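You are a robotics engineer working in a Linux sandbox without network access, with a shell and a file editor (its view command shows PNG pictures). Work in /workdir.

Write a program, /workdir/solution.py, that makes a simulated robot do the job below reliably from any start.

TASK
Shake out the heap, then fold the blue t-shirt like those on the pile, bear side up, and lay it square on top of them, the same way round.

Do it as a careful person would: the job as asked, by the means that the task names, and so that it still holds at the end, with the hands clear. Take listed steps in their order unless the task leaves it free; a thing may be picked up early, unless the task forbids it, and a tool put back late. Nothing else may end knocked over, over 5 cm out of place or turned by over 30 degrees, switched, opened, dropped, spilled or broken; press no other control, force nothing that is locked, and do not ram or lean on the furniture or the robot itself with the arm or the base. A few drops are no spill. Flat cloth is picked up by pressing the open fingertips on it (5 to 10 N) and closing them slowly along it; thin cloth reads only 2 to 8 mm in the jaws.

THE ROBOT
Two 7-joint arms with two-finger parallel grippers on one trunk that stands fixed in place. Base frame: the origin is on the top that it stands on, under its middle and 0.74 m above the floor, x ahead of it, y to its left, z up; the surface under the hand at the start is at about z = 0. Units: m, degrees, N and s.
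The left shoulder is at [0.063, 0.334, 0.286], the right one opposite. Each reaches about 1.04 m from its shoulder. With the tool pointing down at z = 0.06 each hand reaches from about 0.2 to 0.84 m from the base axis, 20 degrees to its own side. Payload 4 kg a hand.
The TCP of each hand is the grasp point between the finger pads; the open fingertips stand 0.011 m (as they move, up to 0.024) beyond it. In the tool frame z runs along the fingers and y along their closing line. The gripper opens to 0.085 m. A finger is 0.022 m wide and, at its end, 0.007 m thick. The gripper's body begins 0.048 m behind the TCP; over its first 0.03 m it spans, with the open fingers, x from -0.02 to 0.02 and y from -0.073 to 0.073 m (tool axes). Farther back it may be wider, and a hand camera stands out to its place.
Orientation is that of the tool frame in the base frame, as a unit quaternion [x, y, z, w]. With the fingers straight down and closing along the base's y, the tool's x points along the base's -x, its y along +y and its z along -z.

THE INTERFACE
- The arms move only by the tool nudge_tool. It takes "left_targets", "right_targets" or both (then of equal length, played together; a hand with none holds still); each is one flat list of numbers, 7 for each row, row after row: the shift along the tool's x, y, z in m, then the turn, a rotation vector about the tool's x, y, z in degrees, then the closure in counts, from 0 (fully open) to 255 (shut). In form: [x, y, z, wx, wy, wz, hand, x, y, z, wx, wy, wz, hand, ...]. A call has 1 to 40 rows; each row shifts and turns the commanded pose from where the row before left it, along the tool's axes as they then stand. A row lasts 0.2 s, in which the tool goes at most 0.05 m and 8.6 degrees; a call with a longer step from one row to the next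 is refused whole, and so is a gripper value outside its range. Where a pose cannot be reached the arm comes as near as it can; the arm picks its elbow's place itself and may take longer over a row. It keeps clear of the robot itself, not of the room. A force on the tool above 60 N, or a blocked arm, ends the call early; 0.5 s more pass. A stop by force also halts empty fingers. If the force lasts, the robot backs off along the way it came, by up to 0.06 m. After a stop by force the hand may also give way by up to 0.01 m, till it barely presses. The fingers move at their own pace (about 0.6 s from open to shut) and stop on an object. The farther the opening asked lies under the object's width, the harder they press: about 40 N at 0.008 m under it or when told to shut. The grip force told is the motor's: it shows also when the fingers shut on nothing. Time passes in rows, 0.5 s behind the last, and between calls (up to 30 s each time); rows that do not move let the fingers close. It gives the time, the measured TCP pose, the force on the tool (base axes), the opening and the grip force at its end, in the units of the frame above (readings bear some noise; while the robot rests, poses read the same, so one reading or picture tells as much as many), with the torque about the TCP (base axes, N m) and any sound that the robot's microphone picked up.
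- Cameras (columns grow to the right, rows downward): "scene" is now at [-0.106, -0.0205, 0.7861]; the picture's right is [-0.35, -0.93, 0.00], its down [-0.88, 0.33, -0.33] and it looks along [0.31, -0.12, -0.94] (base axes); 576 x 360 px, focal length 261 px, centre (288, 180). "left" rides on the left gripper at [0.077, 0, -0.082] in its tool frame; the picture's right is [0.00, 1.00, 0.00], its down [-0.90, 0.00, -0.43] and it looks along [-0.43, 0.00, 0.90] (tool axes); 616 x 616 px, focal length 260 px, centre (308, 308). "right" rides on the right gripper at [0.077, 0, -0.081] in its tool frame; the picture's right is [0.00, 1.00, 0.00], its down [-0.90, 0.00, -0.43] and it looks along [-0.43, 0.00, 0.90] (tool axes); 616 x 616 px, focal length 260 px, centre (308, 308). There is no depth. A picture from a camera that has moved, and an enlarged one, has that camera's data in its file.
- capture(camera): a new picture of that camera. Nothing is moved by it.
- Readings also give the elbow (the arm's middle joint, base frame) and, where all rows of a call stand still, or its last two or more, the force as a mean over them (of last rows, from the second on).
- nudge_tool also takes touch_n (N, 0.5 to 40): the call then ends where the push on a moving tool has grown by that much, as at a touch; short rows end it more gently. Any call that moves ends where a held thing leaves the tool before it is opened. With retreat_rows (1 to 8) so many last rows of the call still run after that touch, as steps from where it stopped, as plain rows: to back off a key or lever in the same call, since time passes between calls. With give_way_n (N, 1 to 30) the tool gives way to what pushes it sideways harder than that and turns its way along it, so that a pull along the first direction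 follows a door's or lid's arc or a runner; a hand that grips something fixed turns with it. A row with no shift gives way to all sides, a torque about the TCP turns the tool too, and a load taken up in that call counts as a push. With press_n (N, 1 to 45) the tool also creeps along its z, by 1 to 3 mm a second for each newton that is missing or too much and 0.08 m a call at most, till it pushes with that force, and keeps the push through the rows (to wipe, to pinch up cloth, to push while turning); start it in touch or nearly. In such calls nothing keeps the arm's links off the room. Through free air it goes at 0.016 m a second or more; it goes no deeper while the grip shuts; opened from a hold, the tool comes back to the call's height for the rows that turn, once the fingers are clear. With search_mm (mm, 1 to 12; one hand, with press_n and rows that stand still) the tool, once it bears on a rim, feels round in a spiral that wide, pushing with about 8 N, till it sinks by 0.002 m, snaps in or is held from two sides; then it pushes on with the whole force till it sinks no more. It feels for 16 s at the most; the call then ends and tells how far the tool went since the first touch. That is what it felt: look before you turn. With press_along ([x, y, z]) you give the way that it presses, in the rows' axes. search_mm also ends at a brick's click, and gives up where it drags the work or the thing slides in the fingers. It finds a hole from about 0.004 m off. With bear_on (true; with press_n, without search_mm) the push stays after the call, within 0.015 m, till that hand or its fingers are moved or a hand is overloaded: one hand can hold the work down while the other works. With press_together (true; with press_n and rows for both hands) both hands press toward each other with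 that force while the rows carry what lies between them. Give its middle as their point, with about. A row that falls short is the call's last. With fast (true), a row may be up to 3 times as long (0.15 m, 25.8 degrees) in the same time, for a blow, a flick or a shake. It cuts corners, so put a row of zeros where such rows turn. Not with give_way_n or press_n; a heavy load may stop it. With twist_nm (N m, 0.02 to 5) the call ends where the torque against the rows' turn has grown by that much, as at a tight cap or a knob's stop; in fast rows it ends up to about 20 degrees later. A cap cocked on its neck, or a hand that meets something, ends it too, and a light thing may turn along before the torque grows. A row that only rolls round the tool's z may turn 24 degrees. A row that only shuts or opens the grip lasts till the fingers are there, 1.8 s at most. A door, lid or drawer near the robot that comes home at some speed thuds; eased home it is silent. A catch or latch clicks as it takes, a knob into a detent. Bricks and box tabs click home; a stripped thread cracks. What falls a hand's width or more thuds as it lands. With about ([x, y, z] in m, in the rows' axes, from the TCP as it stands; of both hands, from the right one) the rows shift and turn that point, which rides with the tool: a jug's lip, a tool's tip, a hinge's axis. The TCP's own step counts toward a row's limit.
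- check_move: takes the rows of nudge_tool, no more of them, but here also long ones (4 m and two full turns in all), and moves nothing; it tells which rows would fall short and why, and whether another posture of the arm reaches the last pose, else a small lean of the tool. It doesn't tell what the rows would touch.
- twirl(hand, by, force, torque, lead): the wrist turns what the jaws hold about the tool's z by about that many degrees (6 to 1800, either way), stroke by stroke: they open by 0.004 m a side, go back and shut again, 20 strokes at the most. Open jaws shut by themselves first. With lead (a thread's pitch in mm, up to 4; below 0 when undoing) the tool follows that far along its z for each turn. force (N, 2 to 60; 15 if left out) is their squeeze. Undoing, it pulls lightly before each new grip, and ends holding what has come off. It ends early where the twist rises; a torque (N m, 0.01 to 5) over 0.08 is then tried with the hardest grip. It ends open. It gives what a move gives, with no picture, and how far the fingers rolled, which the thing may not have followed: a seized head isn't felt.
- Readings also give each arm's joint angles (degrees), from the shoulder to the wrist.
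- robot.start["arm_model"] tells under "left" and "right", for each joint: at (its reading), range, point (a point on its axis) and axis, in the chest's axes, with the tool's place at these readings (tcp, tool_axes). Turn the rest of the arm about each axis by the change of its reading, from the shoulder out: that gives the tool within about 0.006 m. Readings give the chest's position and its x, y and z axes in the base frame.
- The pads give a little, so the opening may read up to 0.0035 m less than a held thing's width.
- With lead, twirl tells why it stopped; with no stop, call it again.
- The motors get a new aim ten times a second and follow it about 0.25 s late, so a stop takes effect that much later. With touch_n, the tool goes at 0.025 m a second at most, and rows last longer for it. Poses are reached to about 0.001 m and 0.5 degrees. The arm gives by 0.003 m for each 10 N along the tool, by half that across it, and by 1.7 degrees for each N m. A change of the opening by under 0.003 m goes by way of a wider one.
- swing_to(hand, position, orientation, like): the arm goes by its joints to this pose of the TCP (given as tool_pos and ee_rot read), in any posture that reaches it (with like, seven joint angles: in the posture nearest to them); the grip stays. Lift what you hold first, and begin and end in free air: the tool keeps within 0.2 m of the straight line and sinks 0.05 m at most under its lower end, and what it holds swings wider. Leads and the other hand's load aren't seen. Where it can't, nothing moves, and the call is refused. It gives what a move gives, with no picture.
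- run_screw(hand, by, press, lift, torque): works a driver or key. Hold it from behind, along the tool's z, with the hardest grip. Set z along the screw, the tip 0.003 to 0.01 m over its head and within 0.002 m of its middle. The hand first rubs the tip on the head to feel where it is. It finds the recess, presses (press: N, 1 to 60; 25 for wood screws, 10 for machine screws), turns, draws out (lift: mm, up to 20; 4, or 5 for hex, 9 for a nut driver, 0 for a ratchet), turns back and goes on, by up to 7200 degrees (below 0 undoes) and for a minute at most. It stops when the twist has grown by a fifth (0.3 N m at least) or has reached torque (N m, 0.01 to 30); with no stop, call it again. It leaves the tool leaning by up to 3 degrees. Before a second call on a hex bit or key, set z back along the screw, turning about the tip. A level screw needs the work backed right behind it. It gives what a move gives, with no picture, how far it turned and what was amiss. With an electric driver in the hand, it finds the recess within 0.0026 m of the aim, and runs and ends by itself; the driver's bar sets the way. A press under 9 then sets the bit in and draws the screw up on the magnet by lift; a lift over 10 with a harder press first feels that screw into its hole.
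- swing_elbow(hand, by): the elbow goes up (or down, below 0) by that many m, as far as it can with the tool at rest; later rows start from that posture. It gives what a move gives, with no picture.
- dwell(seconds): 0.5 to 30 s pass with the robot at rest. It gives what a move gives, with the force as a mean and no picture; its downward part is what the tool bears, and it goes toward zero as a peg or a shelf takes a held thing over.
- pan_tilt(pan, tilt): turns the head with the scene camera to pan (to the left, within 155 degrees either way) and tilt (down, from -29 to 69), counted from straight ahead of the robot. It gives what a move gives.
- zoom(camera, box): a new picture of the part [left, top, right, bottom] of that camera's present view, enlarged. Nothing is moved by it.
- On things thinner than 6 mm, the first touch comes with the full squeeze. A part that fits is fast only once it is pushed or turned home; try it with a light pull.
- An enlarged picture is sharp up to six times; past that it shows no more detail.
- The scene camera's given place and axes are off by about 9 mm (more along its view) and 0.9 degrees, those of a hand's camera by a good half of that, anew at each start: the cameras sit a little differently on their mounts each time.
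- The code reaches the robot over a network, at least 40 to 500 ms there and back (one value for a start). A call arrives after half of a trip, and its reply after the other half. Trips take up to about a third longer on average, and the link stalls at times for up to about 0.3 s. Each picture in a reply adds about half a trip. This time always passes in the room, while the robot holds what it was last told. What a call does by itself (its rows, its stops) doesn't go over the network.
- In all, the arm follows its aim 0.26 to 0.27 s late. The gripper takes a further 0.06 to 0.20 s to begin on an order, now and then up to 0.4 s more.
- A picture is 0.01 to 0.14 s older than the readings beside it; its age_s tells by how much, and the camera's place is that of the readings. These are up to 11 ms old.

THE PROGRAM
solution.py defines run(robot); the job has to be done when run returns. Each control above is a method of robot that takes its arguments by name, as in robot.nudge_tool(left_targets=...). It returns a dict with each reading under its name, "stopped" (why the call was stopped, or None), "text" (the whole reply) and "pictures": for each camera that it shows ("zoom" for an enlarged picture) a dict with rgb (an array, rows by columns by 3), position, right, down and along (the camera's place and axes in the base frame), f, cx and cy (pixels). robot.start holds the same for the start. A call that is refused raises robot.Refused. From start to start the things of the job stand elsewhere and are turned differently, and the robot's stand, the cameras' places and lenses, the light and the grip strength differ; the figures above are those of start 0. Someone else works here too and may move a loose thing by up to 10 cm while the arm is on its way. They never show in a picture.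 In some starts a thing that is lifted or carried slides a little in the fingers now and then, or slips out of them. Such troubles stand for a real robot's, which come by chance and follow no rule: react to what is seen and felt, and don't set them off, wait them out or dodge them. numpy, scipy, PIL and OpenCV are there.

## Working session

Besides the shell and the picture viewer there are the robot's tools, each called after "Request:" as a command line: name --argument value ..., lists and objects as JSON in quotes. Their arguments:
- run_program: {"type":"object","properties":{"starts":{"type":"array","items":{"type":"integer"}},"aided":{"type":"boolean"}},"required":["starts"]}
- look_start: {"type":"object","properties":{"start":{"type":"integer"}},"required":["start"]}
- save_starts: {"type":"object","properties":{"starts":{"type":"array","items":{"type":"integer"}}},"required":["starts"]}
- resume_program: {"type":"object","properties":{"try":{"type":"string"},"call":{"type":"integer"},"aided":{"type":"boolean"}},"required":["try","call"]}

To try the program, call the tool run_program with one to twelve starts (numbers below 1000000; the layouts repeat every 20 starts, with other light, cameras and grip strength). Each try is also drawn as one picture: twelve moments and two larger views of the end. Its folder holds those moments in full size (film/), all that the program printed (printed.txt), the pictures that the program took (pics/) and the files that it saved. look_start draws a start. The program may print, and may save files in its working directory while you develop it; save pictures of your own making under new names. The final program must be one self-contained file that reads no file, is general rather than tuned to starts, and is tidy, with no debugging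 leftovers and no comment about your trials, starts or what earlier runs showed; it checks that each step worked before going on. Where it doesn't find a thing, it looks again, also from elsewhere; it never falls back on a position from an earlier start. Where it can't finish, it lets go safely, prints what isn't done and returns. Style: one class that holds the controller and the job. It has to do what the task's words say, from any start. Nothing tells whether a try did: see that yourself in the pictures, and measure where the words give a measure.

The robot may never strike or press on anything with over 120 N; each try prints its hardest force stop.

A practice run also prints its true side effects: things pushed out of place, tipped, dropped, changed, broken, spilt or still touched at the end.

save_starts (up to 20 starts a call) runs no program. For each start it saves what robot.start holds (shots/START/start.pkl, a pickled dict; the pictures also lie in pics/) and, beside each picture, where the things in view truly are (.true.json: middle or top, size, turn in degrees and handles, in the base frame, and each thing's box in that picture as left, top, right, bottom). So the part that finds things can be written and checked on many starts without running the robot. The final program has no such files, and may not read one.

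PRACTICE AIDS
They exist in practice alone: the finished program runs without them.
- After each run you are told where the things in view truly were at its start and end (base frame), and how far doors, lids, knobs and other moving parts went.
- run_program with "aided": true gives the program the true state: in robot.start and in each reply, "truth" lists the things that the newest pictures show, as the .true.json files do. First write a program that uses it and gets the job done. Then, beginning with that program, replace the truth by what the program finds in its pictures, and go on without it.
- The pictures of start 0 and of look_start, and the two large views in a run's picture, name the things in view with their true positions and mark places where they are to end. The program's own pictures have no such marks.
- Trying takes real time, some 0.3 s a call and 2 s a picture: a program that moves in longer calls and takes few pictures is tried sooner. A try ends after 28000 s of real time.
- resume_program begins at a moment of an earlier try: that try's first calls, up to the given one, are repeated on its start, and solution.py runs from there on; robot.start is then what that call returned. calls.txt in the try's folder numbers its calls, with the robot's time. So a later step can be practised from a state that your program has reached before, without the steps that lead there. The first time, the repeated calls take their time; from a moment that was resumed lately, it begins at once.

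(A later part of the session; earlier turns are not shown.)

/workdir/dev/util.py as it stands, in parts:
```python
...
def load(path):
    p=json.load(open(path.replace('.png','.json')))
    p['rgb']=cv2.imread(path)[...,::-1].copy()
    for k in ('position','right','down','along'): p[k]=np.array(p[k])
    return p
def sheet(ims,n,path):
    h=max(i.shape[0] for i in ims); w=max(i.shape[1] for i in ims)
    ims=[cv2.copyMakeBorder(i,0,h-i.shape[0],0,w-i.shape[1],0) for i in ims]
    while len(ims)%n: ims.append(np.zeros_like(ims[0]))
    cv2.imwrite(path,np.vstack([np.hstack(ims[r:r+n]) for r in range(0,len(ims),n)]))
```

View /workdir/pics/top.png

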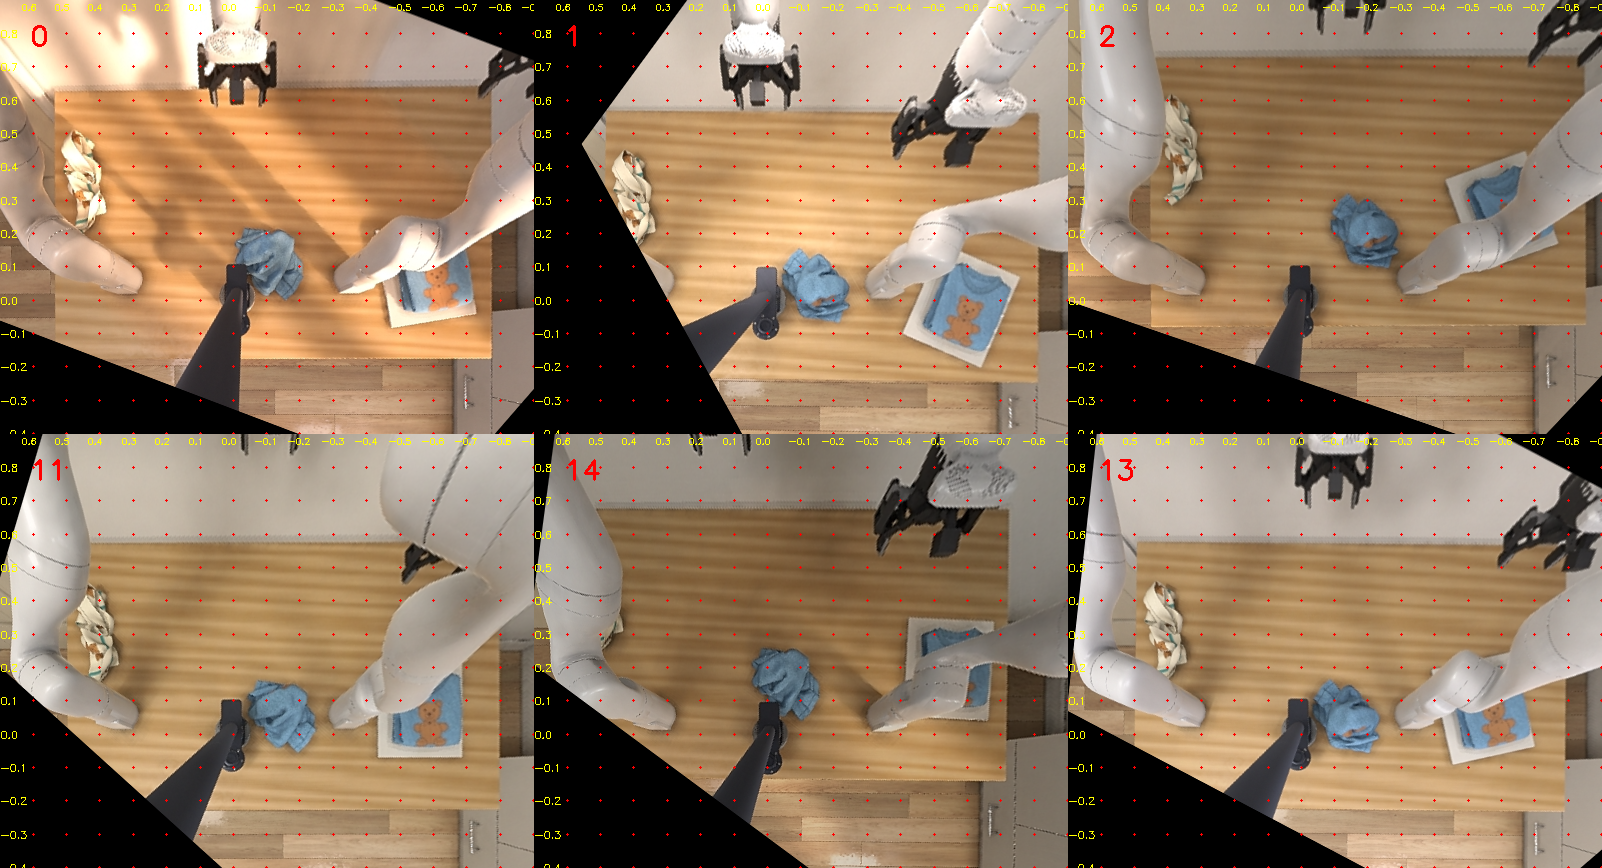

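```bash
cd /workdir; cat > dev/base.py <<'E'
import time, pickle
import numpy as np, cv2
from scipy.spatial.transform import Rotation as Rot

def down(yaw=0.0, lean=0.0, toward=0.0):
    """fingers down, closing line turned by yaw from base y; fingers leaned by `lean` deg toward heading `toward`"""
    R = Rot.from_euler('z', yaw, degrees=True) * Rot.from_quat([0, 1, 0, 0])
    a = np.radians(toward)
    return Rot.from_rotvec(np.radians(lean) * np.array([np.sin(a), -np.cos(a), 0])) * R

class Base:
    def __init__(s, robot):
        s.r = robot; s.st = dict(robot.start); s.t0 = time.time(); s.n = 0
        s.grip = {h: (0 if s.st[h + '_gripper_width'] > 0.08 else 255 if s.st[h + '_gripper_width'] < 0.02 else int(255*(1-s.st[h + '_gripper_width']/0.085))) for h in ('left', 'right')}
    def call(s, name, **k):
        t = time.time()
        o = getattr(s.r, name)(**k); s.n += 1
        s.st.update({a: b for a, b in o.items()})
        print(f"[{s.n}] {name} real {time.time()-t:.1f} t={s.st['t']} stop={o.get('stopped')} pics={list(o.get('pictures',{}))}", end=' ')
        if name not in ('capture','zoom','pan_tilt','check_move'):
            for h in ('left', 'right'):
                if name!='nudge_tool' or h+'_targets' in k:
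                    print(h[0], s.st[h + '_tool_pos'], 'w', s.st[h + '_gripper_width'], 'F', s.st[h + '_ft_force'], 'q', np.round(s.st[h+'_joint angles']).astype(int).tolist(), end=' ')
        print()
        return o
    def truth(s):
        for t in s.st.get('truth', {}).get('things', []) if isinstance(s.st.get('truth'), dict) else s.st.get('truth', []):
            if t['name'] == 'blue t-shirt': return t
    def pose(s, h):
        return np.array(s.st[h + '_tool_pos']), Rot.from_quat(s.st[h + '_ee_rot'])
    def rows(s, way, v=0.045, w=8.0):
        """way: list of dicts hand -> (pos, rot, grip), optional 'n', 'v'"""
        hands = sorted({h for k in way for h in k if h in ('left', 'right')})
        cur = {h: s.pose(h) for h in hands}; out = {h: [] for h in hands}
        for k in way:
            tg = {}; n = k.get('n', 1)
            for h in hands:
                p, R, g = (tuple(k.get(h, ())) + (None,) * 3)[:3]
                p = cur[h][0] if p is None else np.array(p, float); R = cur[h][1] if R is None else R
                g = s.grip[h] if g is None else g
                rv = (cur[h][1].inv() * R).as_rotvec()
                n = max(n, int(np.ceil(np.linalg.norm(p - cur[h][0]) / k.get('v', v))), int(np.ceil(np.degrees(np.linalg.norm(rv)) / w)))
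                tg[h] = p, R, g, rv
            for h in hands:
                p, R, g, rv = tg[h]; p0, R0 = cur[h]
                for i in range(n):
                    Ri = R0 * Rot.from_rotvec(rv * i / n)
                    out[h].append([*Ri.inv().apply((p - p0) / n), *np.degrees(rv / n), round(s.grip[h] + (g - s.grip[h]) * (i + 1) / n)])
                cur[h] = p, R; s.grip[h] = g
        return out
    def go(s, *way, v=0.045, w=8.0, **k):
        rows = s.rows(way, v, w); n = len(next(iter(rows.values())))
        for i in range(0, n, 40):
            o = s.call('nudge_tool', **{h + '_targets': [float(x) for r in rows[h][i:i + 40] for x in r] for h in rows}, **k)
            if o['stopped']: break
        return o
    def pic(s, cam):
        return s.call('capture', camera=cam)['pictures'][cam]
E
cat > dev/e1.py <<'E'
def run(robot):
    b = Base(robot)
    print(robot.start.get('truth'))
    o=b.go({'right': ([0.25, -0.56, 0.25], down(0))}, {'left': ([0.26, -0.1, 0.2], down(0))})
    print(o['text'])
    b.pic('right'); b.pic('left')
    o=b.call('zoom', camera='scene', box=[230,150,350,230]); print(o['text'])
    b.go({'right': ([0.3, -0.56, 0.06], down(0,30,180))})
    b.pic('right')
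    b.go({'right': ([0.35, -0.5, 0.3], down(0))}, {'left': ([0.14, -0.1, 0.2], down(0))})
    o=b.go({'left': ([0.14, -0.1, 0.04],)}, {'left': (None, None, 255), 'n': 4}, {'n': 2, 'left': ()})
    print(o['text'])
    b.go({'left': ([0.2, -0.1, 0.3],)}, {'left': ([0.36, -0.05, 0.55],)})
    o=b.call('pan_tilt', pan=0, tilt=50); print(o['text'])
    b.pic('scene'); print(b.truth())
    b.go({'right': ([0.36, -0.4, 0.25], down(90,60,90))})
    b.pic('right'); print(b.truth())
    b.call('dwell', seconds=2)
E
cat dev/base.py dev/e1.py > solution.py
```

```text
(no output)
```

Request:
run_program --starts '[0]' --aided true

```text
start 0: the program ran to its end; ended at 24 s after 14 calls; force stops 1, the hardest at 60 N; side effects: tee is still touched; pressed on wall shelves with the arm or base; picture: runs/003_start0/film.png
truly, at the start (base frame, m): blue t-shirt middle [0.109, -0.093, 0.032], its own corners (two of the hem, then the upper outer ends) [[0.105, -0.014, 0.001], [0.114, -0.086, 0.001], [0.011, -0.142, 0.001], [0.186, -0.038, 0.001]], the middle of its top edge [0.087, -0.177, 0.005], 20% lying open; folded blue t-shirt middle [0.07, -0.556, 0.04], turned -79.0 degrees; folded blue t-shirt middle [0.081, -0.544, 0.019], turned -82.0 degrees; stacking board middle [0.075, -0.55, 0.005], turned -81.0 degrees
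truly, at the end (base frame, m): blue t-shirt middle [0.272, -0.06, 0.396], its own corners (two of the hem, then the upper outer ends) [[0.249, -0.001, 0.296], [0.257, -0.05, 0.38], [0.203, -0.091, 0.311], [0.354, -0.082, 0.314]], the middle of its top edge [0.247, -0.082, 0.33], 14% lying open; folded blue t-shirt middle [0.07, -0.556, 0.04], turned -79.0 degrees; folded blue t-shirt middle [0.081, -0.544, 0.019], turned -82.0 degrees; stacking board middle [0.075, -0.55, 0.005], turned -81.0 degrees
0, 1.0]]
head pan, tilt: [-20.8, 70.6]
hardest press of base, trunk or arm so far: 247 N
stops so far: 1
[9] nudge_tool real 23.3 t=16.2 stop=stopped in row 12 (left hand): the force on the tool passed its limit at 60 N (the readings are from after the stop); the commanded pose is now the measured one pics=[] l [0.2955, -0.0706, 0.4475] w 0.0143 F [-0.6, -0.3, -0.7] q [52, 23, -14, 52, 6, 105, 116] 
[10] pan_tilt real 6.8 t=17.5 stop=None pics=[] 
t: 17.5
left_tool_pos: [0.2958, -0.0707, 0.448]
left_ee_rot: [0.0, 1.0, -0.001, 0.001]
left_ft_force: [-0.2, -0.3, -0.9]
left_ft_torque: [0.04, -0.02, 0.0]
left_gripper_width: 0.0143
left_finger_force: 37.1
left_joint angles: [51.8, 23.3, -14.5, 51.8, 5.9, 105.3, 116.5]
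left_elbow: [0.168, 0.2055, 0.6729]
right_tool_pos: [0.3503, -0.5006, 0.2988]
right_ee_rot: [0.0, 1.0, -0.002, 0.0]
right_ft_force: [-0.1, 0.1, 0.6]
right_ft_torque: [0.01, -0.01, 0.0]
right_gripper_width: 0.0852
right_finger_force: 0.0
right_joint angles: [-1.4, 4.8, 32.0, 103.7, -2.5, 72.1, -145.9]
right_elbow: [0.1042, -0.3364, 0.7045]
the left wrist leant on something, up to 4 N
chest position: [-0.0001, 0.0001, 0.286]
chest axes: [[1.0, 0.0, 0.0001], [0.0, 1.0, 0.0], [-0.0001, 0.0, 1.0]]
head pan, tilt: [-0.1, 50.1]
hardest press of base, trunk or arm so far: 247 N
stops so far: 2, the hardest at 60 N
[11] capture real 1.0 t=17.5 stop=None pics=['scene'] 
{'name': 'blue t-shirt', 'centre': [0.272, -0.06, 0.396], 'corners': [[0.192, -0.105, 0.321], [0.359, -0.108, 0.364], [0.367, -0.011, 0.336], [0.232, 0.02, 0.32]], 'top_z': 0.471, 'own_corners': [[0.248, -0.002, 0.295], [0.257, -0.051, 0.38], [0.203, -0.091, 0.311], [0.351, -0.08, 0.313]], 'lies_open': 0.14, 'neck': [0.247, -0.082, 0.33]}
[12] nudge_tool real 18.3 t=21.0 stop=None pics=[] r [0.3594, -0.4007, 0.2512] w 0.0852 F [-0.2, -0.6, 0.0] q [-38, 34, 15, 103, -38, 99, -21] 
[13] capture real 1.5 t=21.0 stop=None pics=['right'] 
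{'name': 'blue t-shirt', 'centre': [0.272, -0.06, 0.396], 'corners': [[0.192, -0.104, 0.321], [0.36, -0.11, 0.365], [0.367, -0.011, 0.337], [0.233, 0.02, 0.321]], 'top_z': 0.472, 'own_corners': [[0.249, -0.002, 0.296], [0.257, -0.05, 0.38], [0.203, -0.091, 0.311], [0.354, -0.082, 0.314]], 'lies_open': 0.14, 'neck': [0.247, -0.082, 0.33]}
[14] dwell real 12.4 t=23.7 stop=None pics=[] l [0.2958, -0.0706, 0.448] w 0.0143 F [0.7, 0.7, -0.4] q [52, 23, -14, 52, 6, 105, 116] r [0.3594, -0.4007, 0.2508] w 0.0852 F [-0.1, -0.1, -0.1] q [-38, 34, 15, 103, -38, 99, -21]
```

View /workdir/runs/003_start0/film.png

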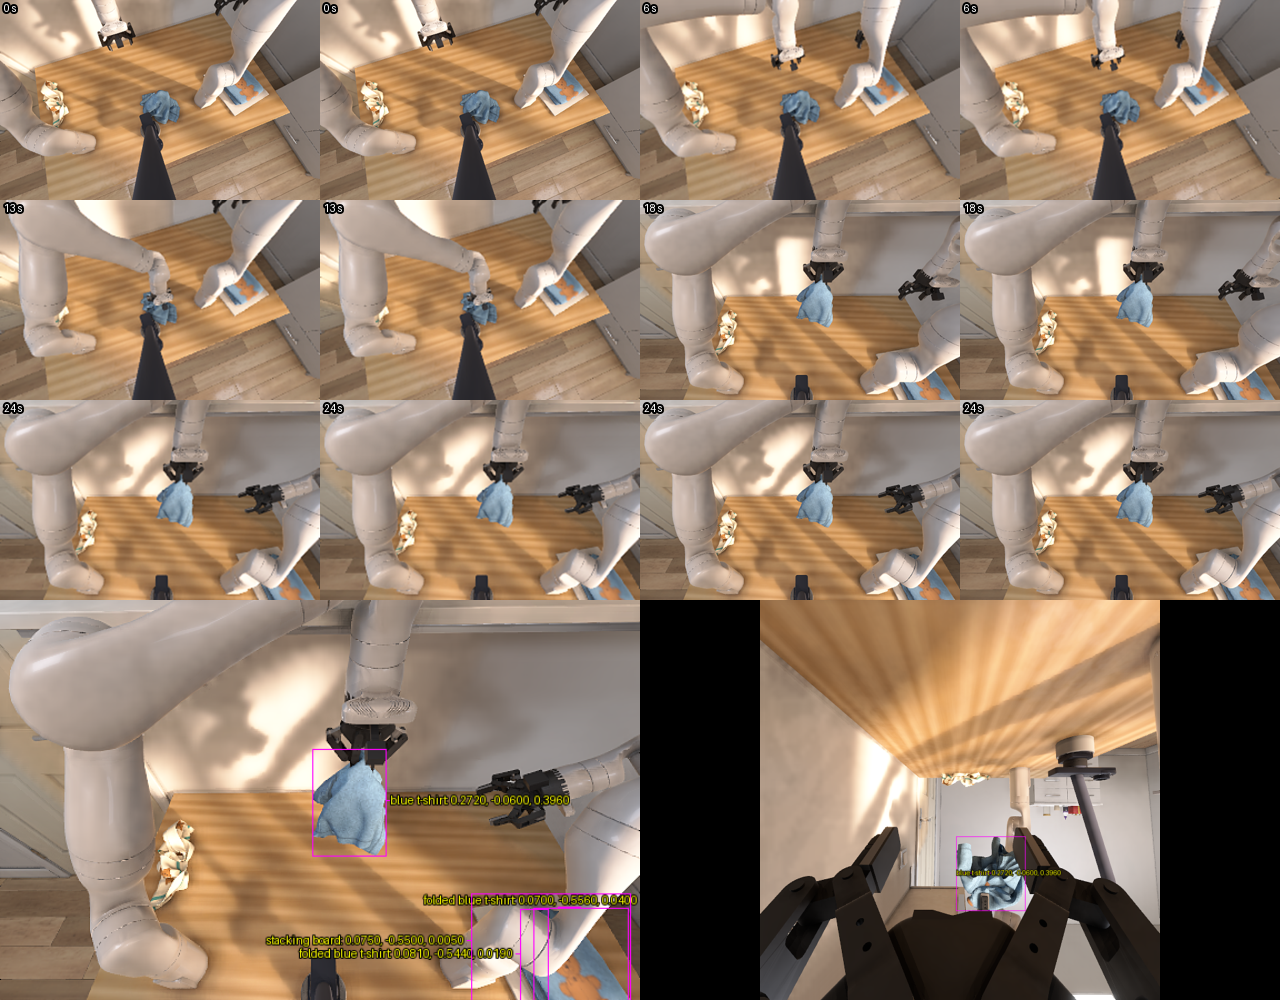

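```bash
cd /workdir/runs/003_start0; ls . pics film; grep '^\[' printed.txt | cut -c1-330; cut -c1-200 calls.txt; python3 -c "
import cv2,glob
print([cv2.imread(f).shape for f in sorted(glob.glob('film/*'))])"
```

```text
.:
calls.txt
film
film.png
pics
printed.txt
solution.py

film:
00_0s.png
01_0s.png
02_6s.png
03_6s.png
04_13s.png
05_13s.png
06_18s.png
07_18s.png
08_24s.png
09_24s.png
10_24s.png
11_24s.png

pics:
000_left.json
000_left.png
000_right.json
000_right.png
000_scene.json
000_scene.png
002_right.json
002_right.png
003_left.json
003_left.png
004_zoom.json
004_zoom.png
007_right.json
007_right.png
013_scene.json
013_scene.png
015_right.json
015_right.png
[{'name': 'blue t-shirt', 'centre': [0.109, -0.093, 0.032], 'corners': [[-0.008, -0.141, 0.008], [0.065, -0.191, 0.002], [0.209, -0.022, 0.004], [0.16, 0.008, 0.004]], 'top_z': 0.111, 'own_corners': [[0.105, -0.014, 0.001], [0.114, -0.086, 0.001], [0.011, -0.142, 0.001], [0.186, -0.038, 0.001]], 'lies_open': 0.2, 'neck': [0.087,
[1] nudge_tool real 1.0 t=2.1 stop=None pics=[] l [0.2604, -0.1002, 0.1989] w 0.0851 F [-0.1, -0.3, -0.3] q [56, 29, -13, 90, 7, 62, 109] r [0.249, -0.5591, 0.2481] w 0.0852 F [-0.5, 0.0, 0.5] q [-17, 2, 35, 116, -2, 62, -127] 
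[2] capture real 0.6 t=2.1 stop=None pics=['right'] 
[3] capture real 0.5 t=2.1 stop=None pics=['left'] 
[4] zoom real 0.4 t=2.1 stop=None pics=['zoom'] 
[5] nudge_tool real 1.6 t=6.1 stop=stopped in row 5 (right hand): the arm was blocked (forearm on something outside); the commanded pose is now the measured one pics=[] r [0.2781, -0.5537, 0.1209] w 0.0852 F [-0.5, -0.3, 0.0] q [-12, 31, 32, 113, -3, 56, -136] 
[6] capture real 0.7 t=6.1 stop=None pics=['right'] 
[7] nudge_tool real 1.0 t=8.6 stop=None pics=[] l [0.1391, -0.1004, 0.204] w 0.0851 F [0.0, -0.1, 0.8] q [68, 24, -16, 97, 8, 60, 93] r [0.3501, -0.5006, 0.2988] w 0.0852 F [0.0, -0.4, 0.3] q [-1, 5, 32, 104, -2, 72, -146] 
[8] nudge_tool real 23.3 t=13.3 stop=None pics=[] l [0.1402, -0.1005, 0.0403] w 0.0149 F [-0.6, -0.7, 6.7] q [71, 40, -12, 108, 14, 34, 88] 
[9] nudge_tool real 23.3 t=16.2 stop=stopped in row 12 (left hand): the force on the tool passed its limit at 60 N (the readings are from after the stop); the commanded pose is now the measured one pics=[] l [0.2955, -0.0706, 0.4475] w 0.0143 F [-0.6, -0.3, -0.7] q [52, 23, -14, 52, 6, 105, 116] 
[10] pan_tilt real 6.8 t=17.5 stop=None pics=[] 
[11] capture real 1.0 t=17.5 stop=None pics=['scene'] 
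[12] nudge_tool real 18.3 t=21.0 stop=None pics=[] r [0.3594, -0.4007, 0.2512] w 0.0852 F [-0.2, -0.6, 0.0] q [-38, 34, 15, 103, -38, 99, -21] 
[13] capture real 1.5 t=21.0 stop=None pics=['right'] 
[14] dwell real 12.4 t=23.7 stop=None pics=[] l [0.2958, -0.0706, 0.448] w 0.0143 F [0.7, 0.7, -0.4] q [52, 23, -14, 52, 6, 105, 116] r [0.3594, -0.4007, 0.2508] w 0.0852 F [-0.1, -0.1, -0.1] q [-38, 34, 15, 103, -38, 99, -21] 
1 2.1 s nudge_tool
2 2.2 s capture
3 2.3 s capture
4 2.4 s zoom
5 6.1 s nudge_tool
6 6.2 s capture
7 8.6 s nudge_tool
8 13.3 s nudge_tool
9 16.2 s nudge_tool
10 17.5 s pan_tilt
11 17.6 s capture
12 21.0 s nudge_tool
13 21.1 s capture
14 23.7 s dwell
[(400, 640, 3), (400, 640, 3), (400, 640, 3), (400, 640, 3), (400, 640, 3), (400, 640, 3), (400, 640, 3), (400, 640, 3), (400, 640, 3), (400, 640, 3), (400, 640, 3), (400, 640, 3)]
```

```bash
cd /workdir/dev; python3 -c "
from util import *
d='../runs/003_start0/pics/'
sheet([cv2.imread(d+f) for f in ['002_right.png','003_left.png','004_zoom.png','007_right.png']],2,'../pics/a.png')
"; cat ../runs/003_start0/pics/004_zoom.json; grep -n -i 'leant\|hardest' ../runs/003_start0/printed.txt
```

```text
{"position": [-0.106, -0.0205, 0.7861], "right": [-0.3553, -0.9347, 0.0], "down": [-0.8815, 0.3351, -0.3327], "along": [0.311, -0.1182, -0.943], "f": 1173.1, "cx": 279.0, "cy": 135.0, "age_s": 0.038}56:hardest press of base, trunk or arm so far: 247 N
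77:the left wrist leant on something, up to 4 N
81:hardest press of base, trunk or arm so far: 247 N
82:stops so far: 2, the hardest at 60 N
```

View /workdir/pics/a.png

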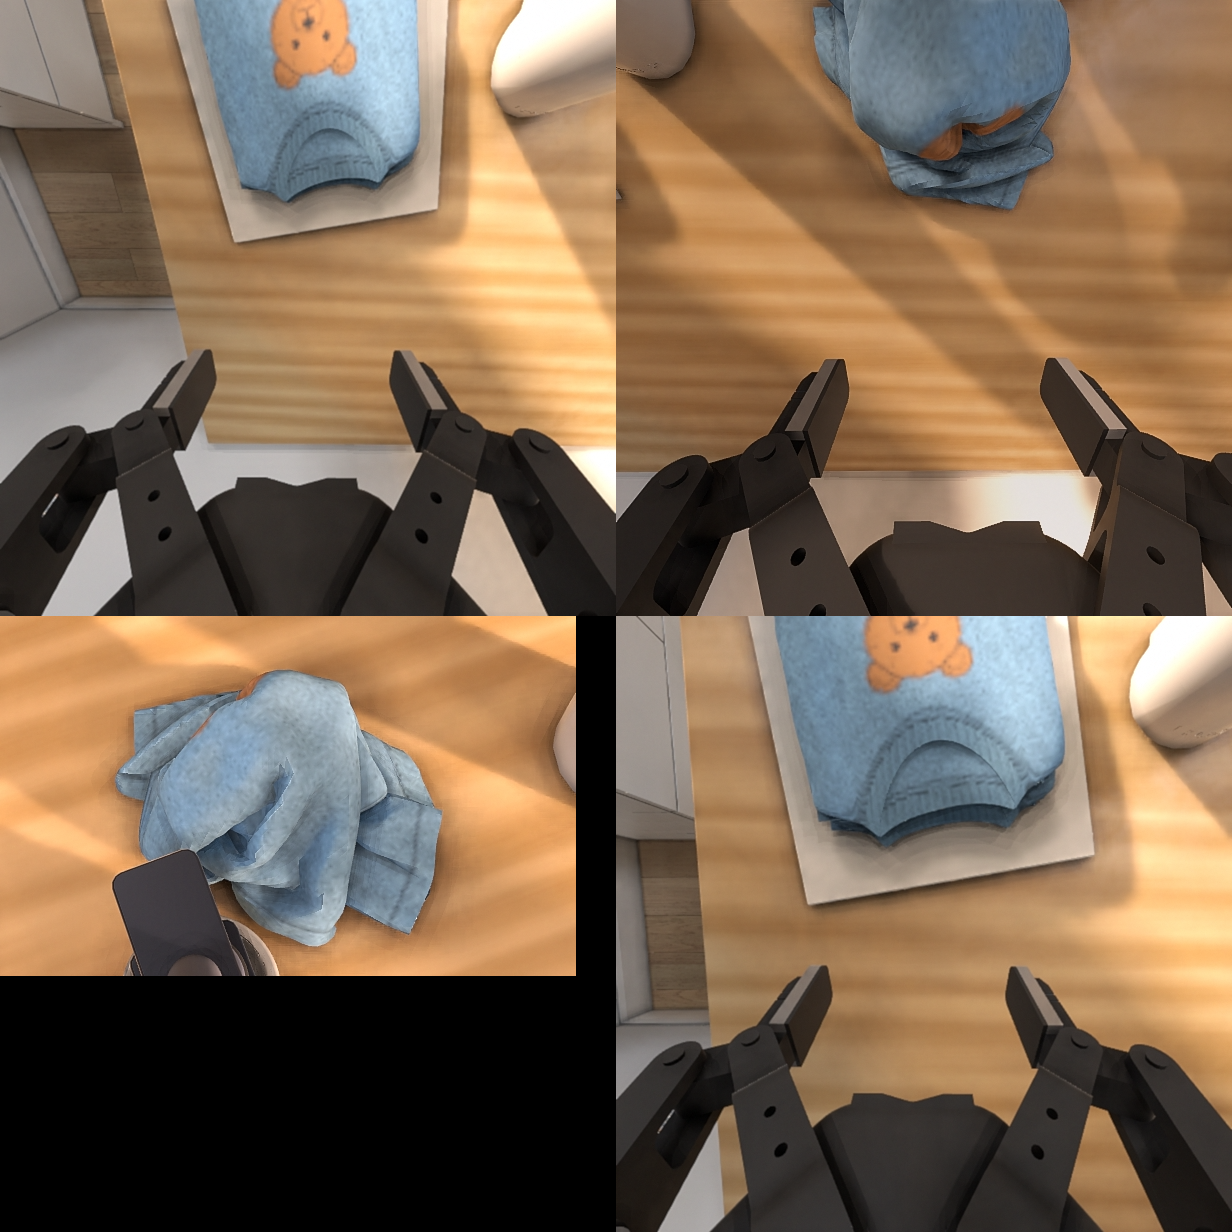

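```bash
cd /workdir; cat > dev/e2.py <<'E'
def run(robot):
    b = Base(robot)
    b.go({'right': ([0.33, -0.2, 0.15], down(-90,50,90)), 'left': ([0.33, 0.1, 0.15], down(0))})
    for pan,tilt in [(0,10),(-55,10),(55,10),(-110,20),(0,55)]:
        b.call('pan_tilt', pan=pan, tilt=tilt); b.pic('scene')
    b.go({'right': ([0.33, -0.25, 0.2], down(-90,110,90))})
    b.pic('right')
    print(b.st['truth'])
E
cat dev/base.py dev/e2.py > solution.py
```

```text
(no output)
```

Request:
run_program --starts '[0,13]' --aided true

```text
start 0: the program ran to its end; ended at 17 s after 13 calls; force stops 0; side effects: pressed on wall shelves with the arm or base; picture: runs/004_start0/film.png
truly, at the start (base frame, m): blue t-shirt middle [0.109, -0.093, 0.032], its own corners (two of the hem, then the upper outer ends) [[0.105, -0.014, 0.001], [0.114, -0.086, 0.001], [0.011, -0.142, 0.001], [0.186, -0.038, 0.001]], the middle of its top edge [0.087, -0.177, 0.005], 20% lying open; folded blue t-shirt middle [0.07, -0.556, 0.04], turned -79.0 degrees; folded blue t-shirt middle [0.081, -0.544, 0.019], turned -82.0 degrees; stacking board middle [0.075, -0.55, 0.005], turned -81.0 degrees
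truly, at the end (base frame, m): blue t-shirt middle [0.109, -0.093, 0.032], its own corners (two of the hem, then the upper outer ends) [[0.105, -0.014, 0.001], [0.114, -0.086, 0.001], [0.011, -0.142, 0.001], [0.186, -0.038, 0.001]], the middle of its top edge [0.087, -0.177, 0.005], 20% lying open; guest towel middle [0.347, 0.449, 0.023], its own corners [[0.472, 0.478, 0.001], [0.359, 0.491, 0.004], [0.201, 0.506, 0.003], [0.334, 0.407, 0.017]], 18% lying open; folded blue t-shirt middle [0.07, -0.556, 0.04], turned -79.0 degrees; folded blue t-shirt middle [0.081, -0.544, 0.019], turned -82.0 degrees; stacking board middle [0.075, -0.55, 0.005], turned -81.0 degrees
[1] nudge_tool real 1.6 t=4.1 stop=stopped in row 12 (right hand): the arm was blocked (forearm on something outside); the commanded pose is now the measured one pics=[] l [0.3418, 0.0711, 0.1738] w 0.0851 F [-0.1, -0.3, -0.3] q [34, 20, -10, 110, 4, 51, 133] r [0.3341, -0.2782, 0.183] w 0.0852 F [-0.7, 0.4, -0.9] q [20, 33, 63, 123, -47, 87, -176] 
[2] pan_tilt real 0.6 t=5.9 stop=None pics=[] 
[3] capture real 1.3 t=5.9 stop=None pics=['scene'] 
[4] pan_tilt real 0.6 t=7.7 stop=None pics=[] 
[5] capture real 0.8 t=7.7 stop=None pics=['scene'] 
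[6] pan_tilt real 0.7 t=10.2 stop=None pics=[] 
[7] capture real 0.4 t=10.2 stop=None pics=['scene'] 
[8] pan_tilt real 1.1 t=13.3 stop=None pics=[] 
[9] capture real 1.4 t=13.3 stop=None pics=['scene'] 
[10] pan_tilt real 0.8 t=15.7 stop=None pics=[] 
[11] capture real 0.4 t=15.7 stop=None pics=['scene'] 
[12] nudge_tool real 0.4 t=16.7 stop=stopped in row 2 (right hand): the arm was blocked (forearm on something outside); the commanded pose is now the measured one pics=[] r [0.3312, -0.2713, 0.182] w 0.0852 F [-0.4, 0.9, -1.3] q [21, 34, 62, 123, -47, 87, -175] 
[13] capture real 0.6 t=16.7 stop=None pics=['right'] 
[{'name': 'blue t-shirt', 'centre': [0.109, -0.093, 0.032], 'corners': [[-0.008, -0.141, 0.008], [0.065, -0.191, 0.002], [0.209, -0.022, 0.004], [0.16, 0.008, 0.004]], 'top_z': 0.111, 'own_corners': [[0.105, -0.014, 0.001], [0.114, -0.086, 0.001], [0.011, -0.142, 0.001], [0.186, -0.038, 0.001]], 'lies_open': 0.2, 'neck': [0.087, -0.177, 0.005]}, {'name': 'guest towel', 'centre': [0.347, 0.449, 0.023], 'corners': [[0.201, 0.506, 0.003], [0.211, 0.436, 0.024], [0.464, 0.429, 0.001], [0.472, 0.478, 0.001]], 'top_z': 0.071, 'own_corners': [[0.472, 0.478, 0.001], [0.359, 0.491, 0.004], [0.201, 0.506, 0.003], [0.334, 0.407, 0.017]], 'lies_open': 0.18}, {'name': 'folded blue t-shirt', 'centre': [0.07, -0.556, 0.04], 'size': [0.189, 0.229, 0.021], 'yaw': -79.0, 'tilt': 0, 'foot_top_z': [0.03, 0.051]}, {'name': 'folded blue t-shirt', 'centre': [0.081, -0.544, 0.019], 'size': [0.189, 0.229, 0.021], 'yaw': -82.0, 'tilt': 0, 'foot_top_z': [0.007, 0.031]}, {'name': 'stacking board', 'centre': [0.075, -0.55, 0.005], 'size': [0.25, 0.29, 0.009], 'yaw': -81.0, 'tilt': 0, 'foot_top_z': [0.0, 0.009]}]

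start 13: the program ran to its end; ended at 14 s after 13 calls; force stops 0; side effects: none; picture: runs/004_start13/film.png
truly, at the start (base frame, m): blue t-shirt middle [0.041, -0.137, 0.032], its own corners (two of the hem, then the upper outer ends) [[0.045, -0.216, 0.001], [0.036, -0.144, 0.001], [0.139, -0.088, 0.001], [-0.036, -0.192, 0.001]], the middle of its top edge [0.063, -0.053, 0.005], 21% lying open; folded blue t-shirt middle [0.074, -0.551, 0.04], turned -76.0 degrees; folded blue t-shirt middle [0.084, -0.539, 0.019], turned -78.0 degrees; stacking board middle [0.078, -0.546, 0.005], turned -77.0 degrees
truly, at the end (base frame, m): blue t-shirt middle [0.041, -0.137, 0.032], its own corners (two of the hem, then the upper outer ends) [[0.045, -0.216, 0.001], [0.036, -0.144, 0.001], [0.139, -0.088, 0.001], [-0.036, -0.192, 0.001]], the middle of its top edge [0.063, -0.053, 0.005], 21% lying open; folded blue t-shirt middle [0.074, -0.551, 0.04], turned -76.0 degrees; folded blue t-shirt middle [0.084, -0.539, 0.019], turned -78.0 degrees; stacking board middle [0.078, -0.546, 0.005], turned -77.0 degrees
[1] nudge_tool real 0.6 t=1.1 stop=stopped in row 3 (left hand): the arm was blocked; the commanded pose is now the measured one pics=[] l [0.4401, -0.056, 0.2292] w 0.0851 F [-0.6, 0.8, 0.0] q [20, 45, -53, 70, 35, 81, 111] r [0.3036, -0.4261, 0.2654] w 0.0852 F [-0.4, 0.1, -0.5] q [-29, 1, -4, 114, -2, 70, -164] 
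[2] pan_tilt real 0.6 t=2.9 stop=None pics=[] 
[3] capture real 0.9 t=2.9 stop=None pics=['scene'] 
[4] pan_tilt real 0.6 t=4.6 stop=None pics=[] 
[5] capture real 0.8 t=4.6 stop=None pics=['scene'] 
[6] pan_tilt real 0.8 t=7.0 stop=None pics=[] 
[7] capture real 0.4 t=7.0 stop=None pics=['scene'] 
[8] pan_tilt real 0.9 t=10.1 stop=None pics=[] 
[9] capture real 1.4 t=10.1 stop=None pics=['scene'] 
[10] pan_tilt real 0.8 t=12.5 stop=None pics=[] 
[11] capture real 0.4 t=12.5 stop=None pics=['scene'] 
[12] nudge_tool real 0.6 t=13.8 stop=stopped in row 4 (right hand): the arm was blocked (forearm on something outside); the commanded pose is now the measured one pics=[] r [0.3054, -0.4028, 0.2579] w 0.0852 F [1.1, 0.0, -0.4] q [-30, 10, -3, 109, -8, 79, -167] 
[13] capture real 0.6 t=13.8 stop=None pics=['right'] 
[{'name': 'blue t-shirt', 'centre': [0.041, -0.137, 0.032], 'corners': [[-0.059, -0.208, 0.004], [-0.01, -0.238, 0.004], [0.158, -0.089, 0.008], [0.085, -0.039, 0.002]], 'top_z': 0.111, 'own_corners': [[0.045, -0.216, 0.001], [0.036, -0.144, 0.001], [0.139, -0.088, 0.001], [-0.036, -0.192, 0.001]], 'lies_open': 0.21, 'neck': [0.063, -0.053, 0.005]}, {'name': 'folded blue t-shirt', 'centre': [0.074, -0.551, 0.04], 'size': [0.189, 0.229, 0.021], 'yaw': -76.0, 'tilt': 0, 'foot_top_z': [0.03, 0.051]}, {'name': 'folded blue t-shirt', 'centre': [0.084, -0.539, 0.019], 'size': [0.189, 0.229, 0.021], 'yaw': -78.0, 'tilt': 0, 'foot_top_z': [0.007, 0.031]}, {'name': 'stacking board', 'centre': [0.078, -0.546, 0.005], 'size': [0.25, 0.29, 0.009], 'yaw': -77.0, 'tilt': 0, 'foot_top_z': [0.0, 0.009]}]
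```

```bash
cd /workdir/dev; python3 -c "
from util import *
import glob
sheet([cv2.imread(f) for f in sorted(glob.glob('../runs/004*/pics/*.png'))[3:]],3,'../pics/a.png')
print(sorted(glob.glob('../runs/004*/pics/*.png')))
"
```

```text
['../runs/004_start0/pics/000_left.png', '../runs/004_start0/pics/000_right.png', '../runs/004_start0/pics/000_scene.png', '../runs/004_start0/pics/004_scene.png', '../runs/004_start0/pics/006_scene.png', '../runs/004_start0/pics/008_scene.png', '../runs/004_start0/pics/010_scene.png', '../runs/004_start0/pics/012_scene.png', '../runs/004_start0/pics/014_right.png', '../runs/004_start13/pics/000_left.png', '../runs/004_start13/pics/000_right.png', '../runs/004_start13/pics/000_scene.png', '../runs/004_start13/pics/003_scene.png', '../runs/004_start13/pics/005_scene.png', '../runs/004_start13/pics/007_scene.png', '../runs/004_start13/pics/009_scene.png', '../runs/004_start13/pics/011_scene.png', '../runs/004_start13/pics/013_right.png']
```

View /workdir/pics/a.png

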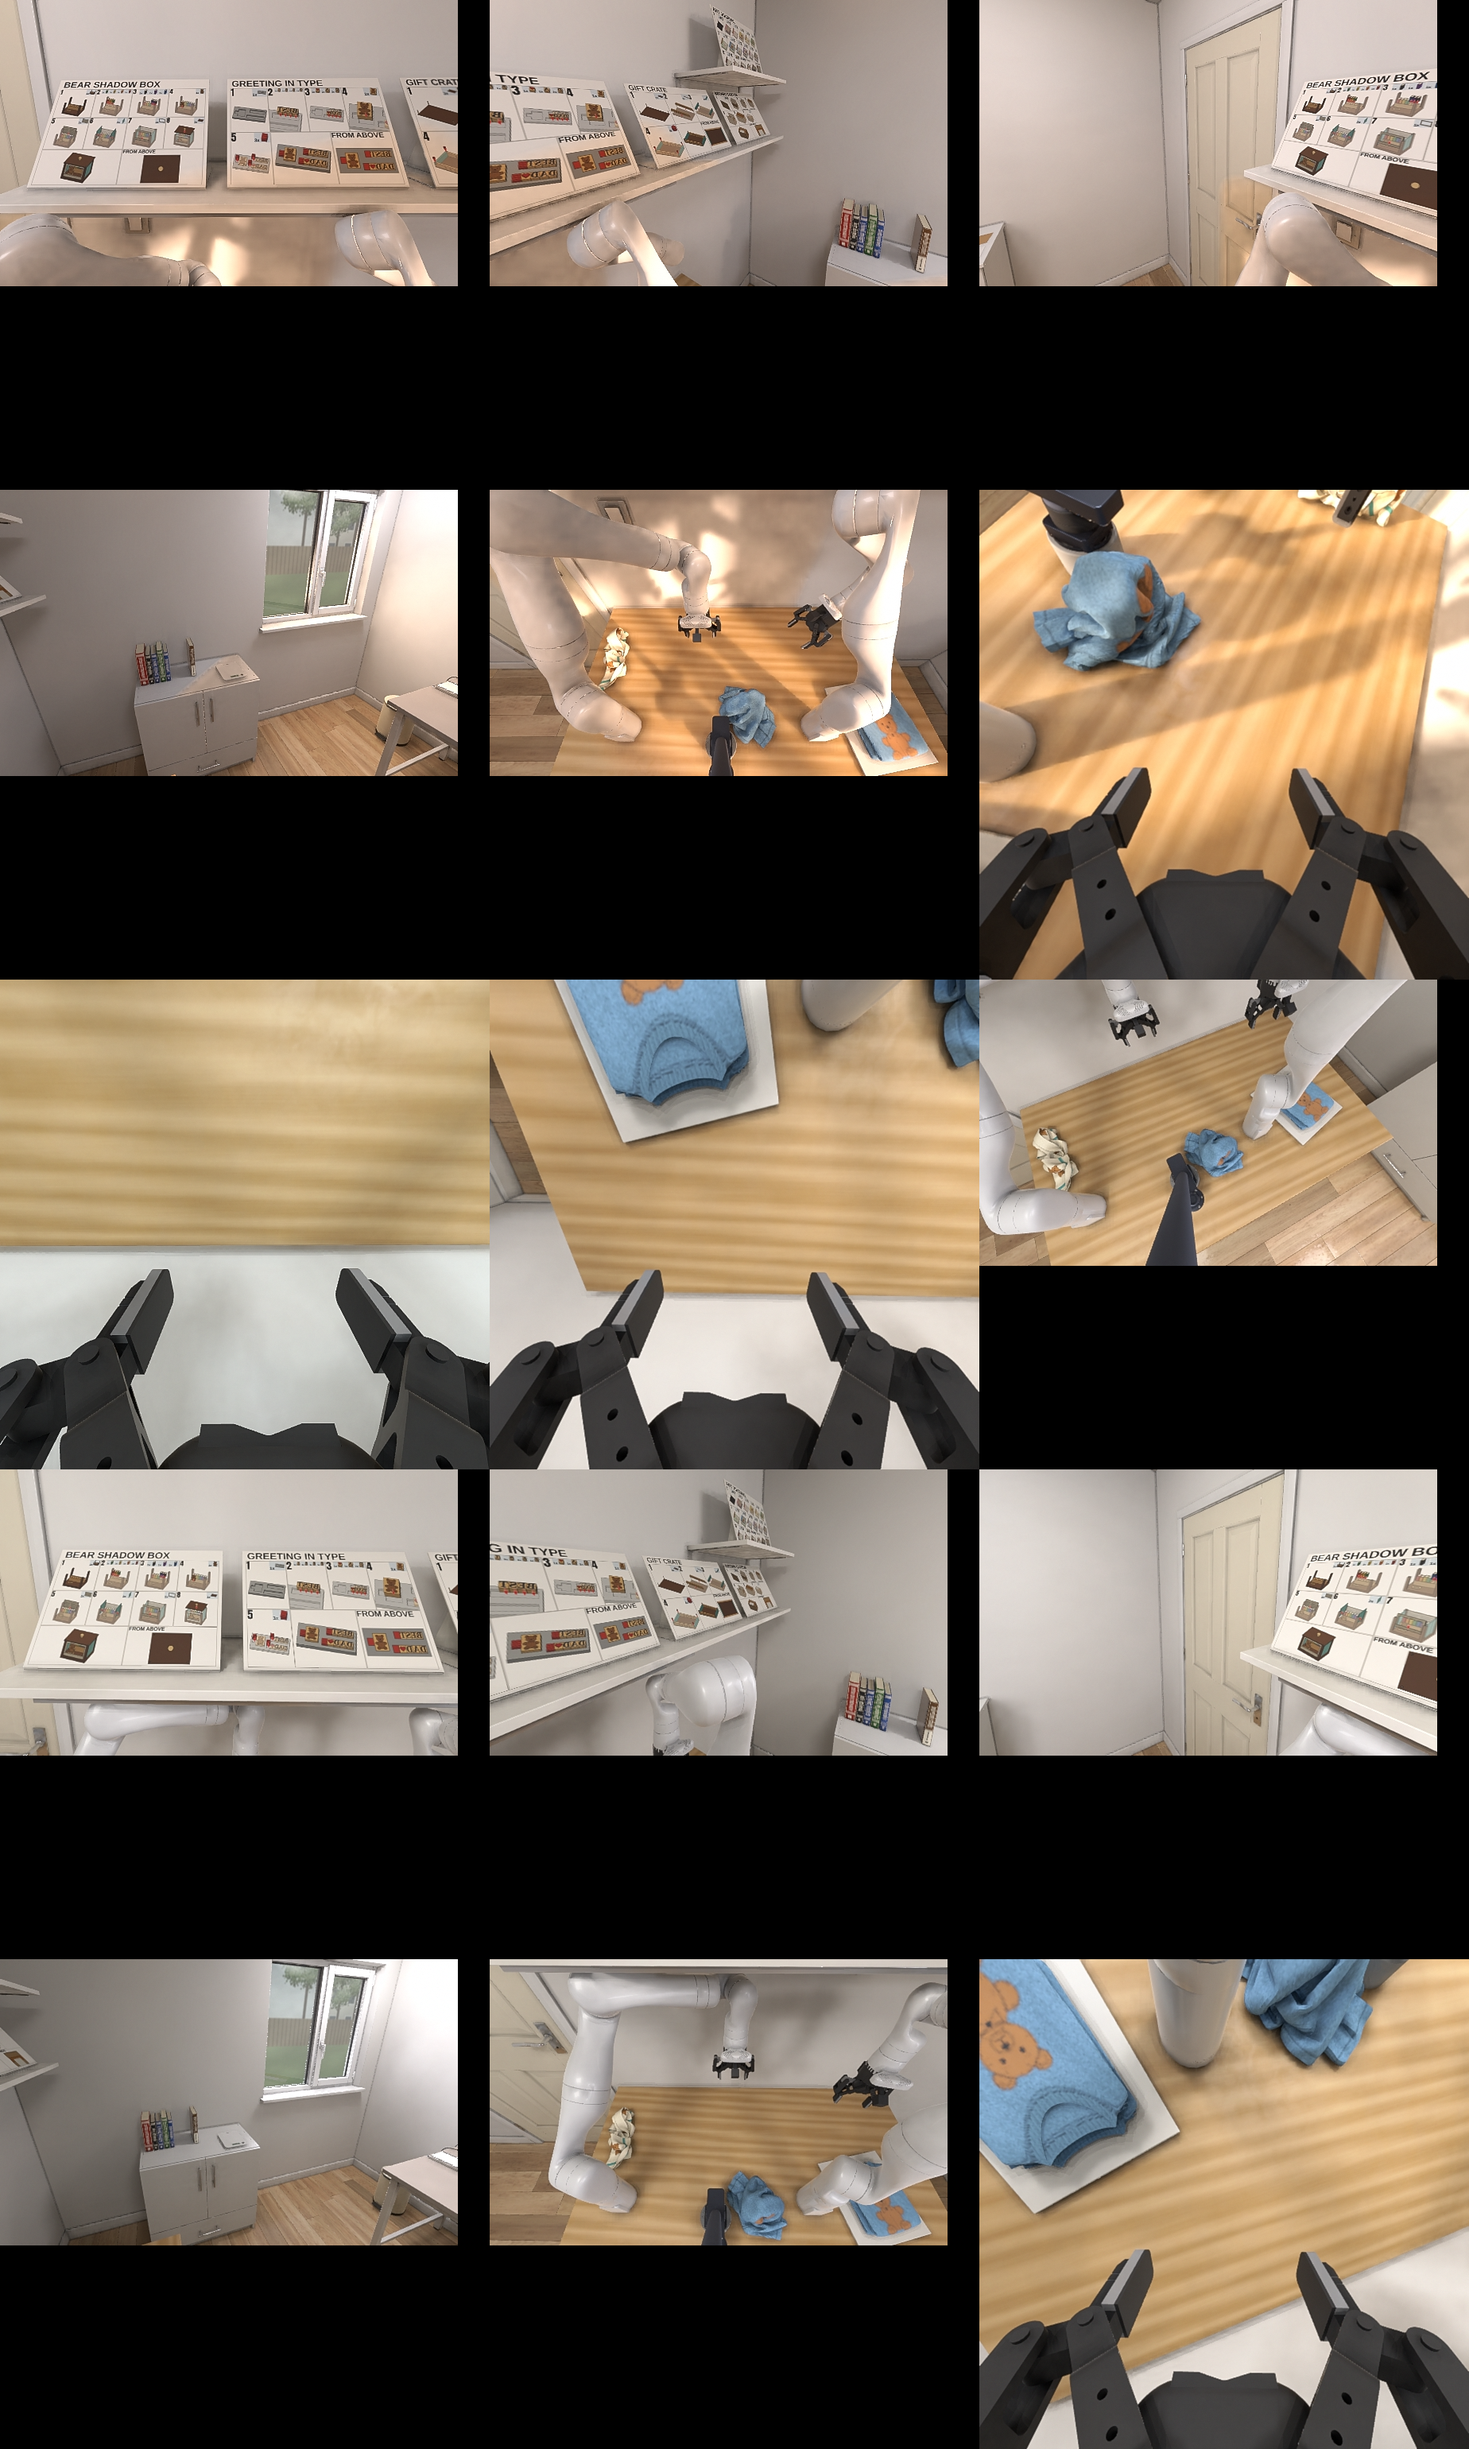

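```bash
cd /workdir/dev; python3 -c "
from util import *
ims=[]
for f,box in [('../runs/004_start0/pics/004_scene.png',(220,300)),('../runs/004_start13/pics/003_scene.png',(240,320)),('../runs/004_start13/pics/011_scene.png',(0,80)),('../runs/003_start0/pics/013_scene.png',(0,80))]:
    p=load(f); print(p['position'],p['along'],p['f'])
    col=p['rgb'][box[0]:box[1],340:380].astype(float).mean((1,2))
    g=np.diff(col)
    for i in range(1,len(g)-1):
        if abs(g[i])>5 and abs(g[i])>=abs(g[i-1]) and abs(g[i])>abs(g[i+1]):
            v=box[0]+i+1
            r=(v-p['cy'])/p['f']*p['down']+p['along']
            print('  ',v,round(g[i]),'slope',round(r[2]/r[0],4),[round(p['position'][2]+(x-p['position'][0])*r[2]/r[0],3) for x in (0.25,0.3,0.35,0.4)])
    ims.append(cv2.resize(p['rgb'][box[0]:box[1],:,::-1],None,fx=2,fy=2))
sheet(ims,1,'../pics/a.png')
"
```

```text
[-5.440e-02  1.000e-04  8.815e-01] [ 0.9847  0.0011 -0.174 ] 260.7
   232 -16 slope -0.3899 [np.float64(0.763), np.float64(0.743), np.float64(0.724), np.float64(0.704)]
   235 -36 slope -0.4027 [np.float64(0.759), np.float64(0.739), np.float64(0.719), np.float64(0.699)]
   238 18 slope -0.4155 [np.float64(0.755), np.float64(0.734), np.float64(0.713), np.float64(0.693)]
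   241 7 slope -0.4284 [np.float64(0.751), np.float64(0.73), np.float64(0.708), np.float64(0.687)]
   243 8 slope -0.437 [np.float64(0.748), np.float64(0.727), np.float64(0.705), np.float64(0.683)]
   246 7 slope -0.45 [np.float64(0.745), np.float64(0.722), np.float64(0.7), np.float64(0.677)]
   256 21 slope -0.4937 [np.float64(0.731), np.float64(0.707), np.float64(0.682), np.float64(0.657)]
   258 -12 slope -0.5025 [np.float64(0.729), np.float64(0.703), np.float64(0.678), np.float64(0.653)]
   268 -94 slope -0.5469 [np.float64(0.715), np.float64(0.688), np.float64(0.66), np.float64(0.633)]
   270 24 slope -0.5559 [np.float64(0.712), np.float64(0.684), np.float64(0.657), np.float64(0.629)]
   273 24 slope -0.5694 [np.float64(0.708), np.float64(0.68), np.float64(0.651), np.float64(0.623)]
[-0.0544  0.      0.8815] [ 9.846e-01  3.000e-04 -1.747e-01] 262.8
   249 -6 slope -0.4615 [np.float64(0.741), np.float64(0.718), np.float64(0.695), np.float64(0.672)]
   253 -109 slope -0.4788 [np.float64(0.736), np.float64(0.712), np.float64(0.688), np.float64(0.664)]
   258 13 slope -0.5006 [np.float64(0.729), np.float64(0.704), np.float64(0.679), np.float64(0.654)]
   260 8 slope -0.5094 [np.float64(0.726), np.float64(0.701), np.float64(0.676), np.float64(0.65)]
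   262 7 slope -0.5181 [np.float64(0.724), np.float64(0.698), np.float64(0.672), np.float64(0.646)]
   279 31 slope -0.5938 [np.float64(0.701), np.float64(0.671), np.float64(0.641), np.float64(0.612)]
   281 -17 slope -0.6029 [np.float64(0.698), np.float64(0.668), np.float64(0.638), np.float64(0.608)]
   292 -103 slope -0.653 [np.float64(0.683), np.float64(0.65), np.float64(0.617), np.float64(0.585)]
   295 13 slope -0.6668 [np.float64(0.679), np.float64(0.645), np.float64(0.612), np.float64(0.579)]
   298 -8 slope -0.6807 [np.float64(0.674), np.float64(0.64), np.float64(0.606), np.float64(0.572)]
[-8.06e-02  1.00e-04  8.05e-01] [ 5.733e-01  7.000e-04 -8.193e-01] 262.8
   9 -59 slope -0.4033 [np.float64(0.672), np.float64(0.651), np.float64(0.631), np.float64(0.611)]
   13 15 slope -0.4159 [np.float64(0.667), np.float64(0.647), np.float64(0.626), np.float64(0.605)]
   18 -27 slope -0.432 [np.float64(0.662), np.float64(0.641), np.float64(0.619), np.float64(0.597)]
[-7.490e-02 -2.000e-04  8.119e-01] [ 0.6412 -0.0014 -0.7674] 260.7
   23 -7 slope -0.3455 [np.float64(0.7), np.float64(0.682), np.float64(0.665), np.float64(0.648)]
   30 -7 slope -0.368 [np.float64(0.692), np.float64(0.674), np.float64(0.656), np.float64(0.637)]
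   39 -16 slope -0.3982 [np.float64(0.683), np.float64(0.663), np.float64(0.643), np.float64(0.623)]
   41 9 slope -0.4051 [np.float64(0.68), np.float64(0.66), np.float64(0.64), np.float64(0.62)]
   62 17 slope -0.4827 [np.float64(0.655), np.float64(0.631), np.float64(0.607), np.float64(0.583)]
```

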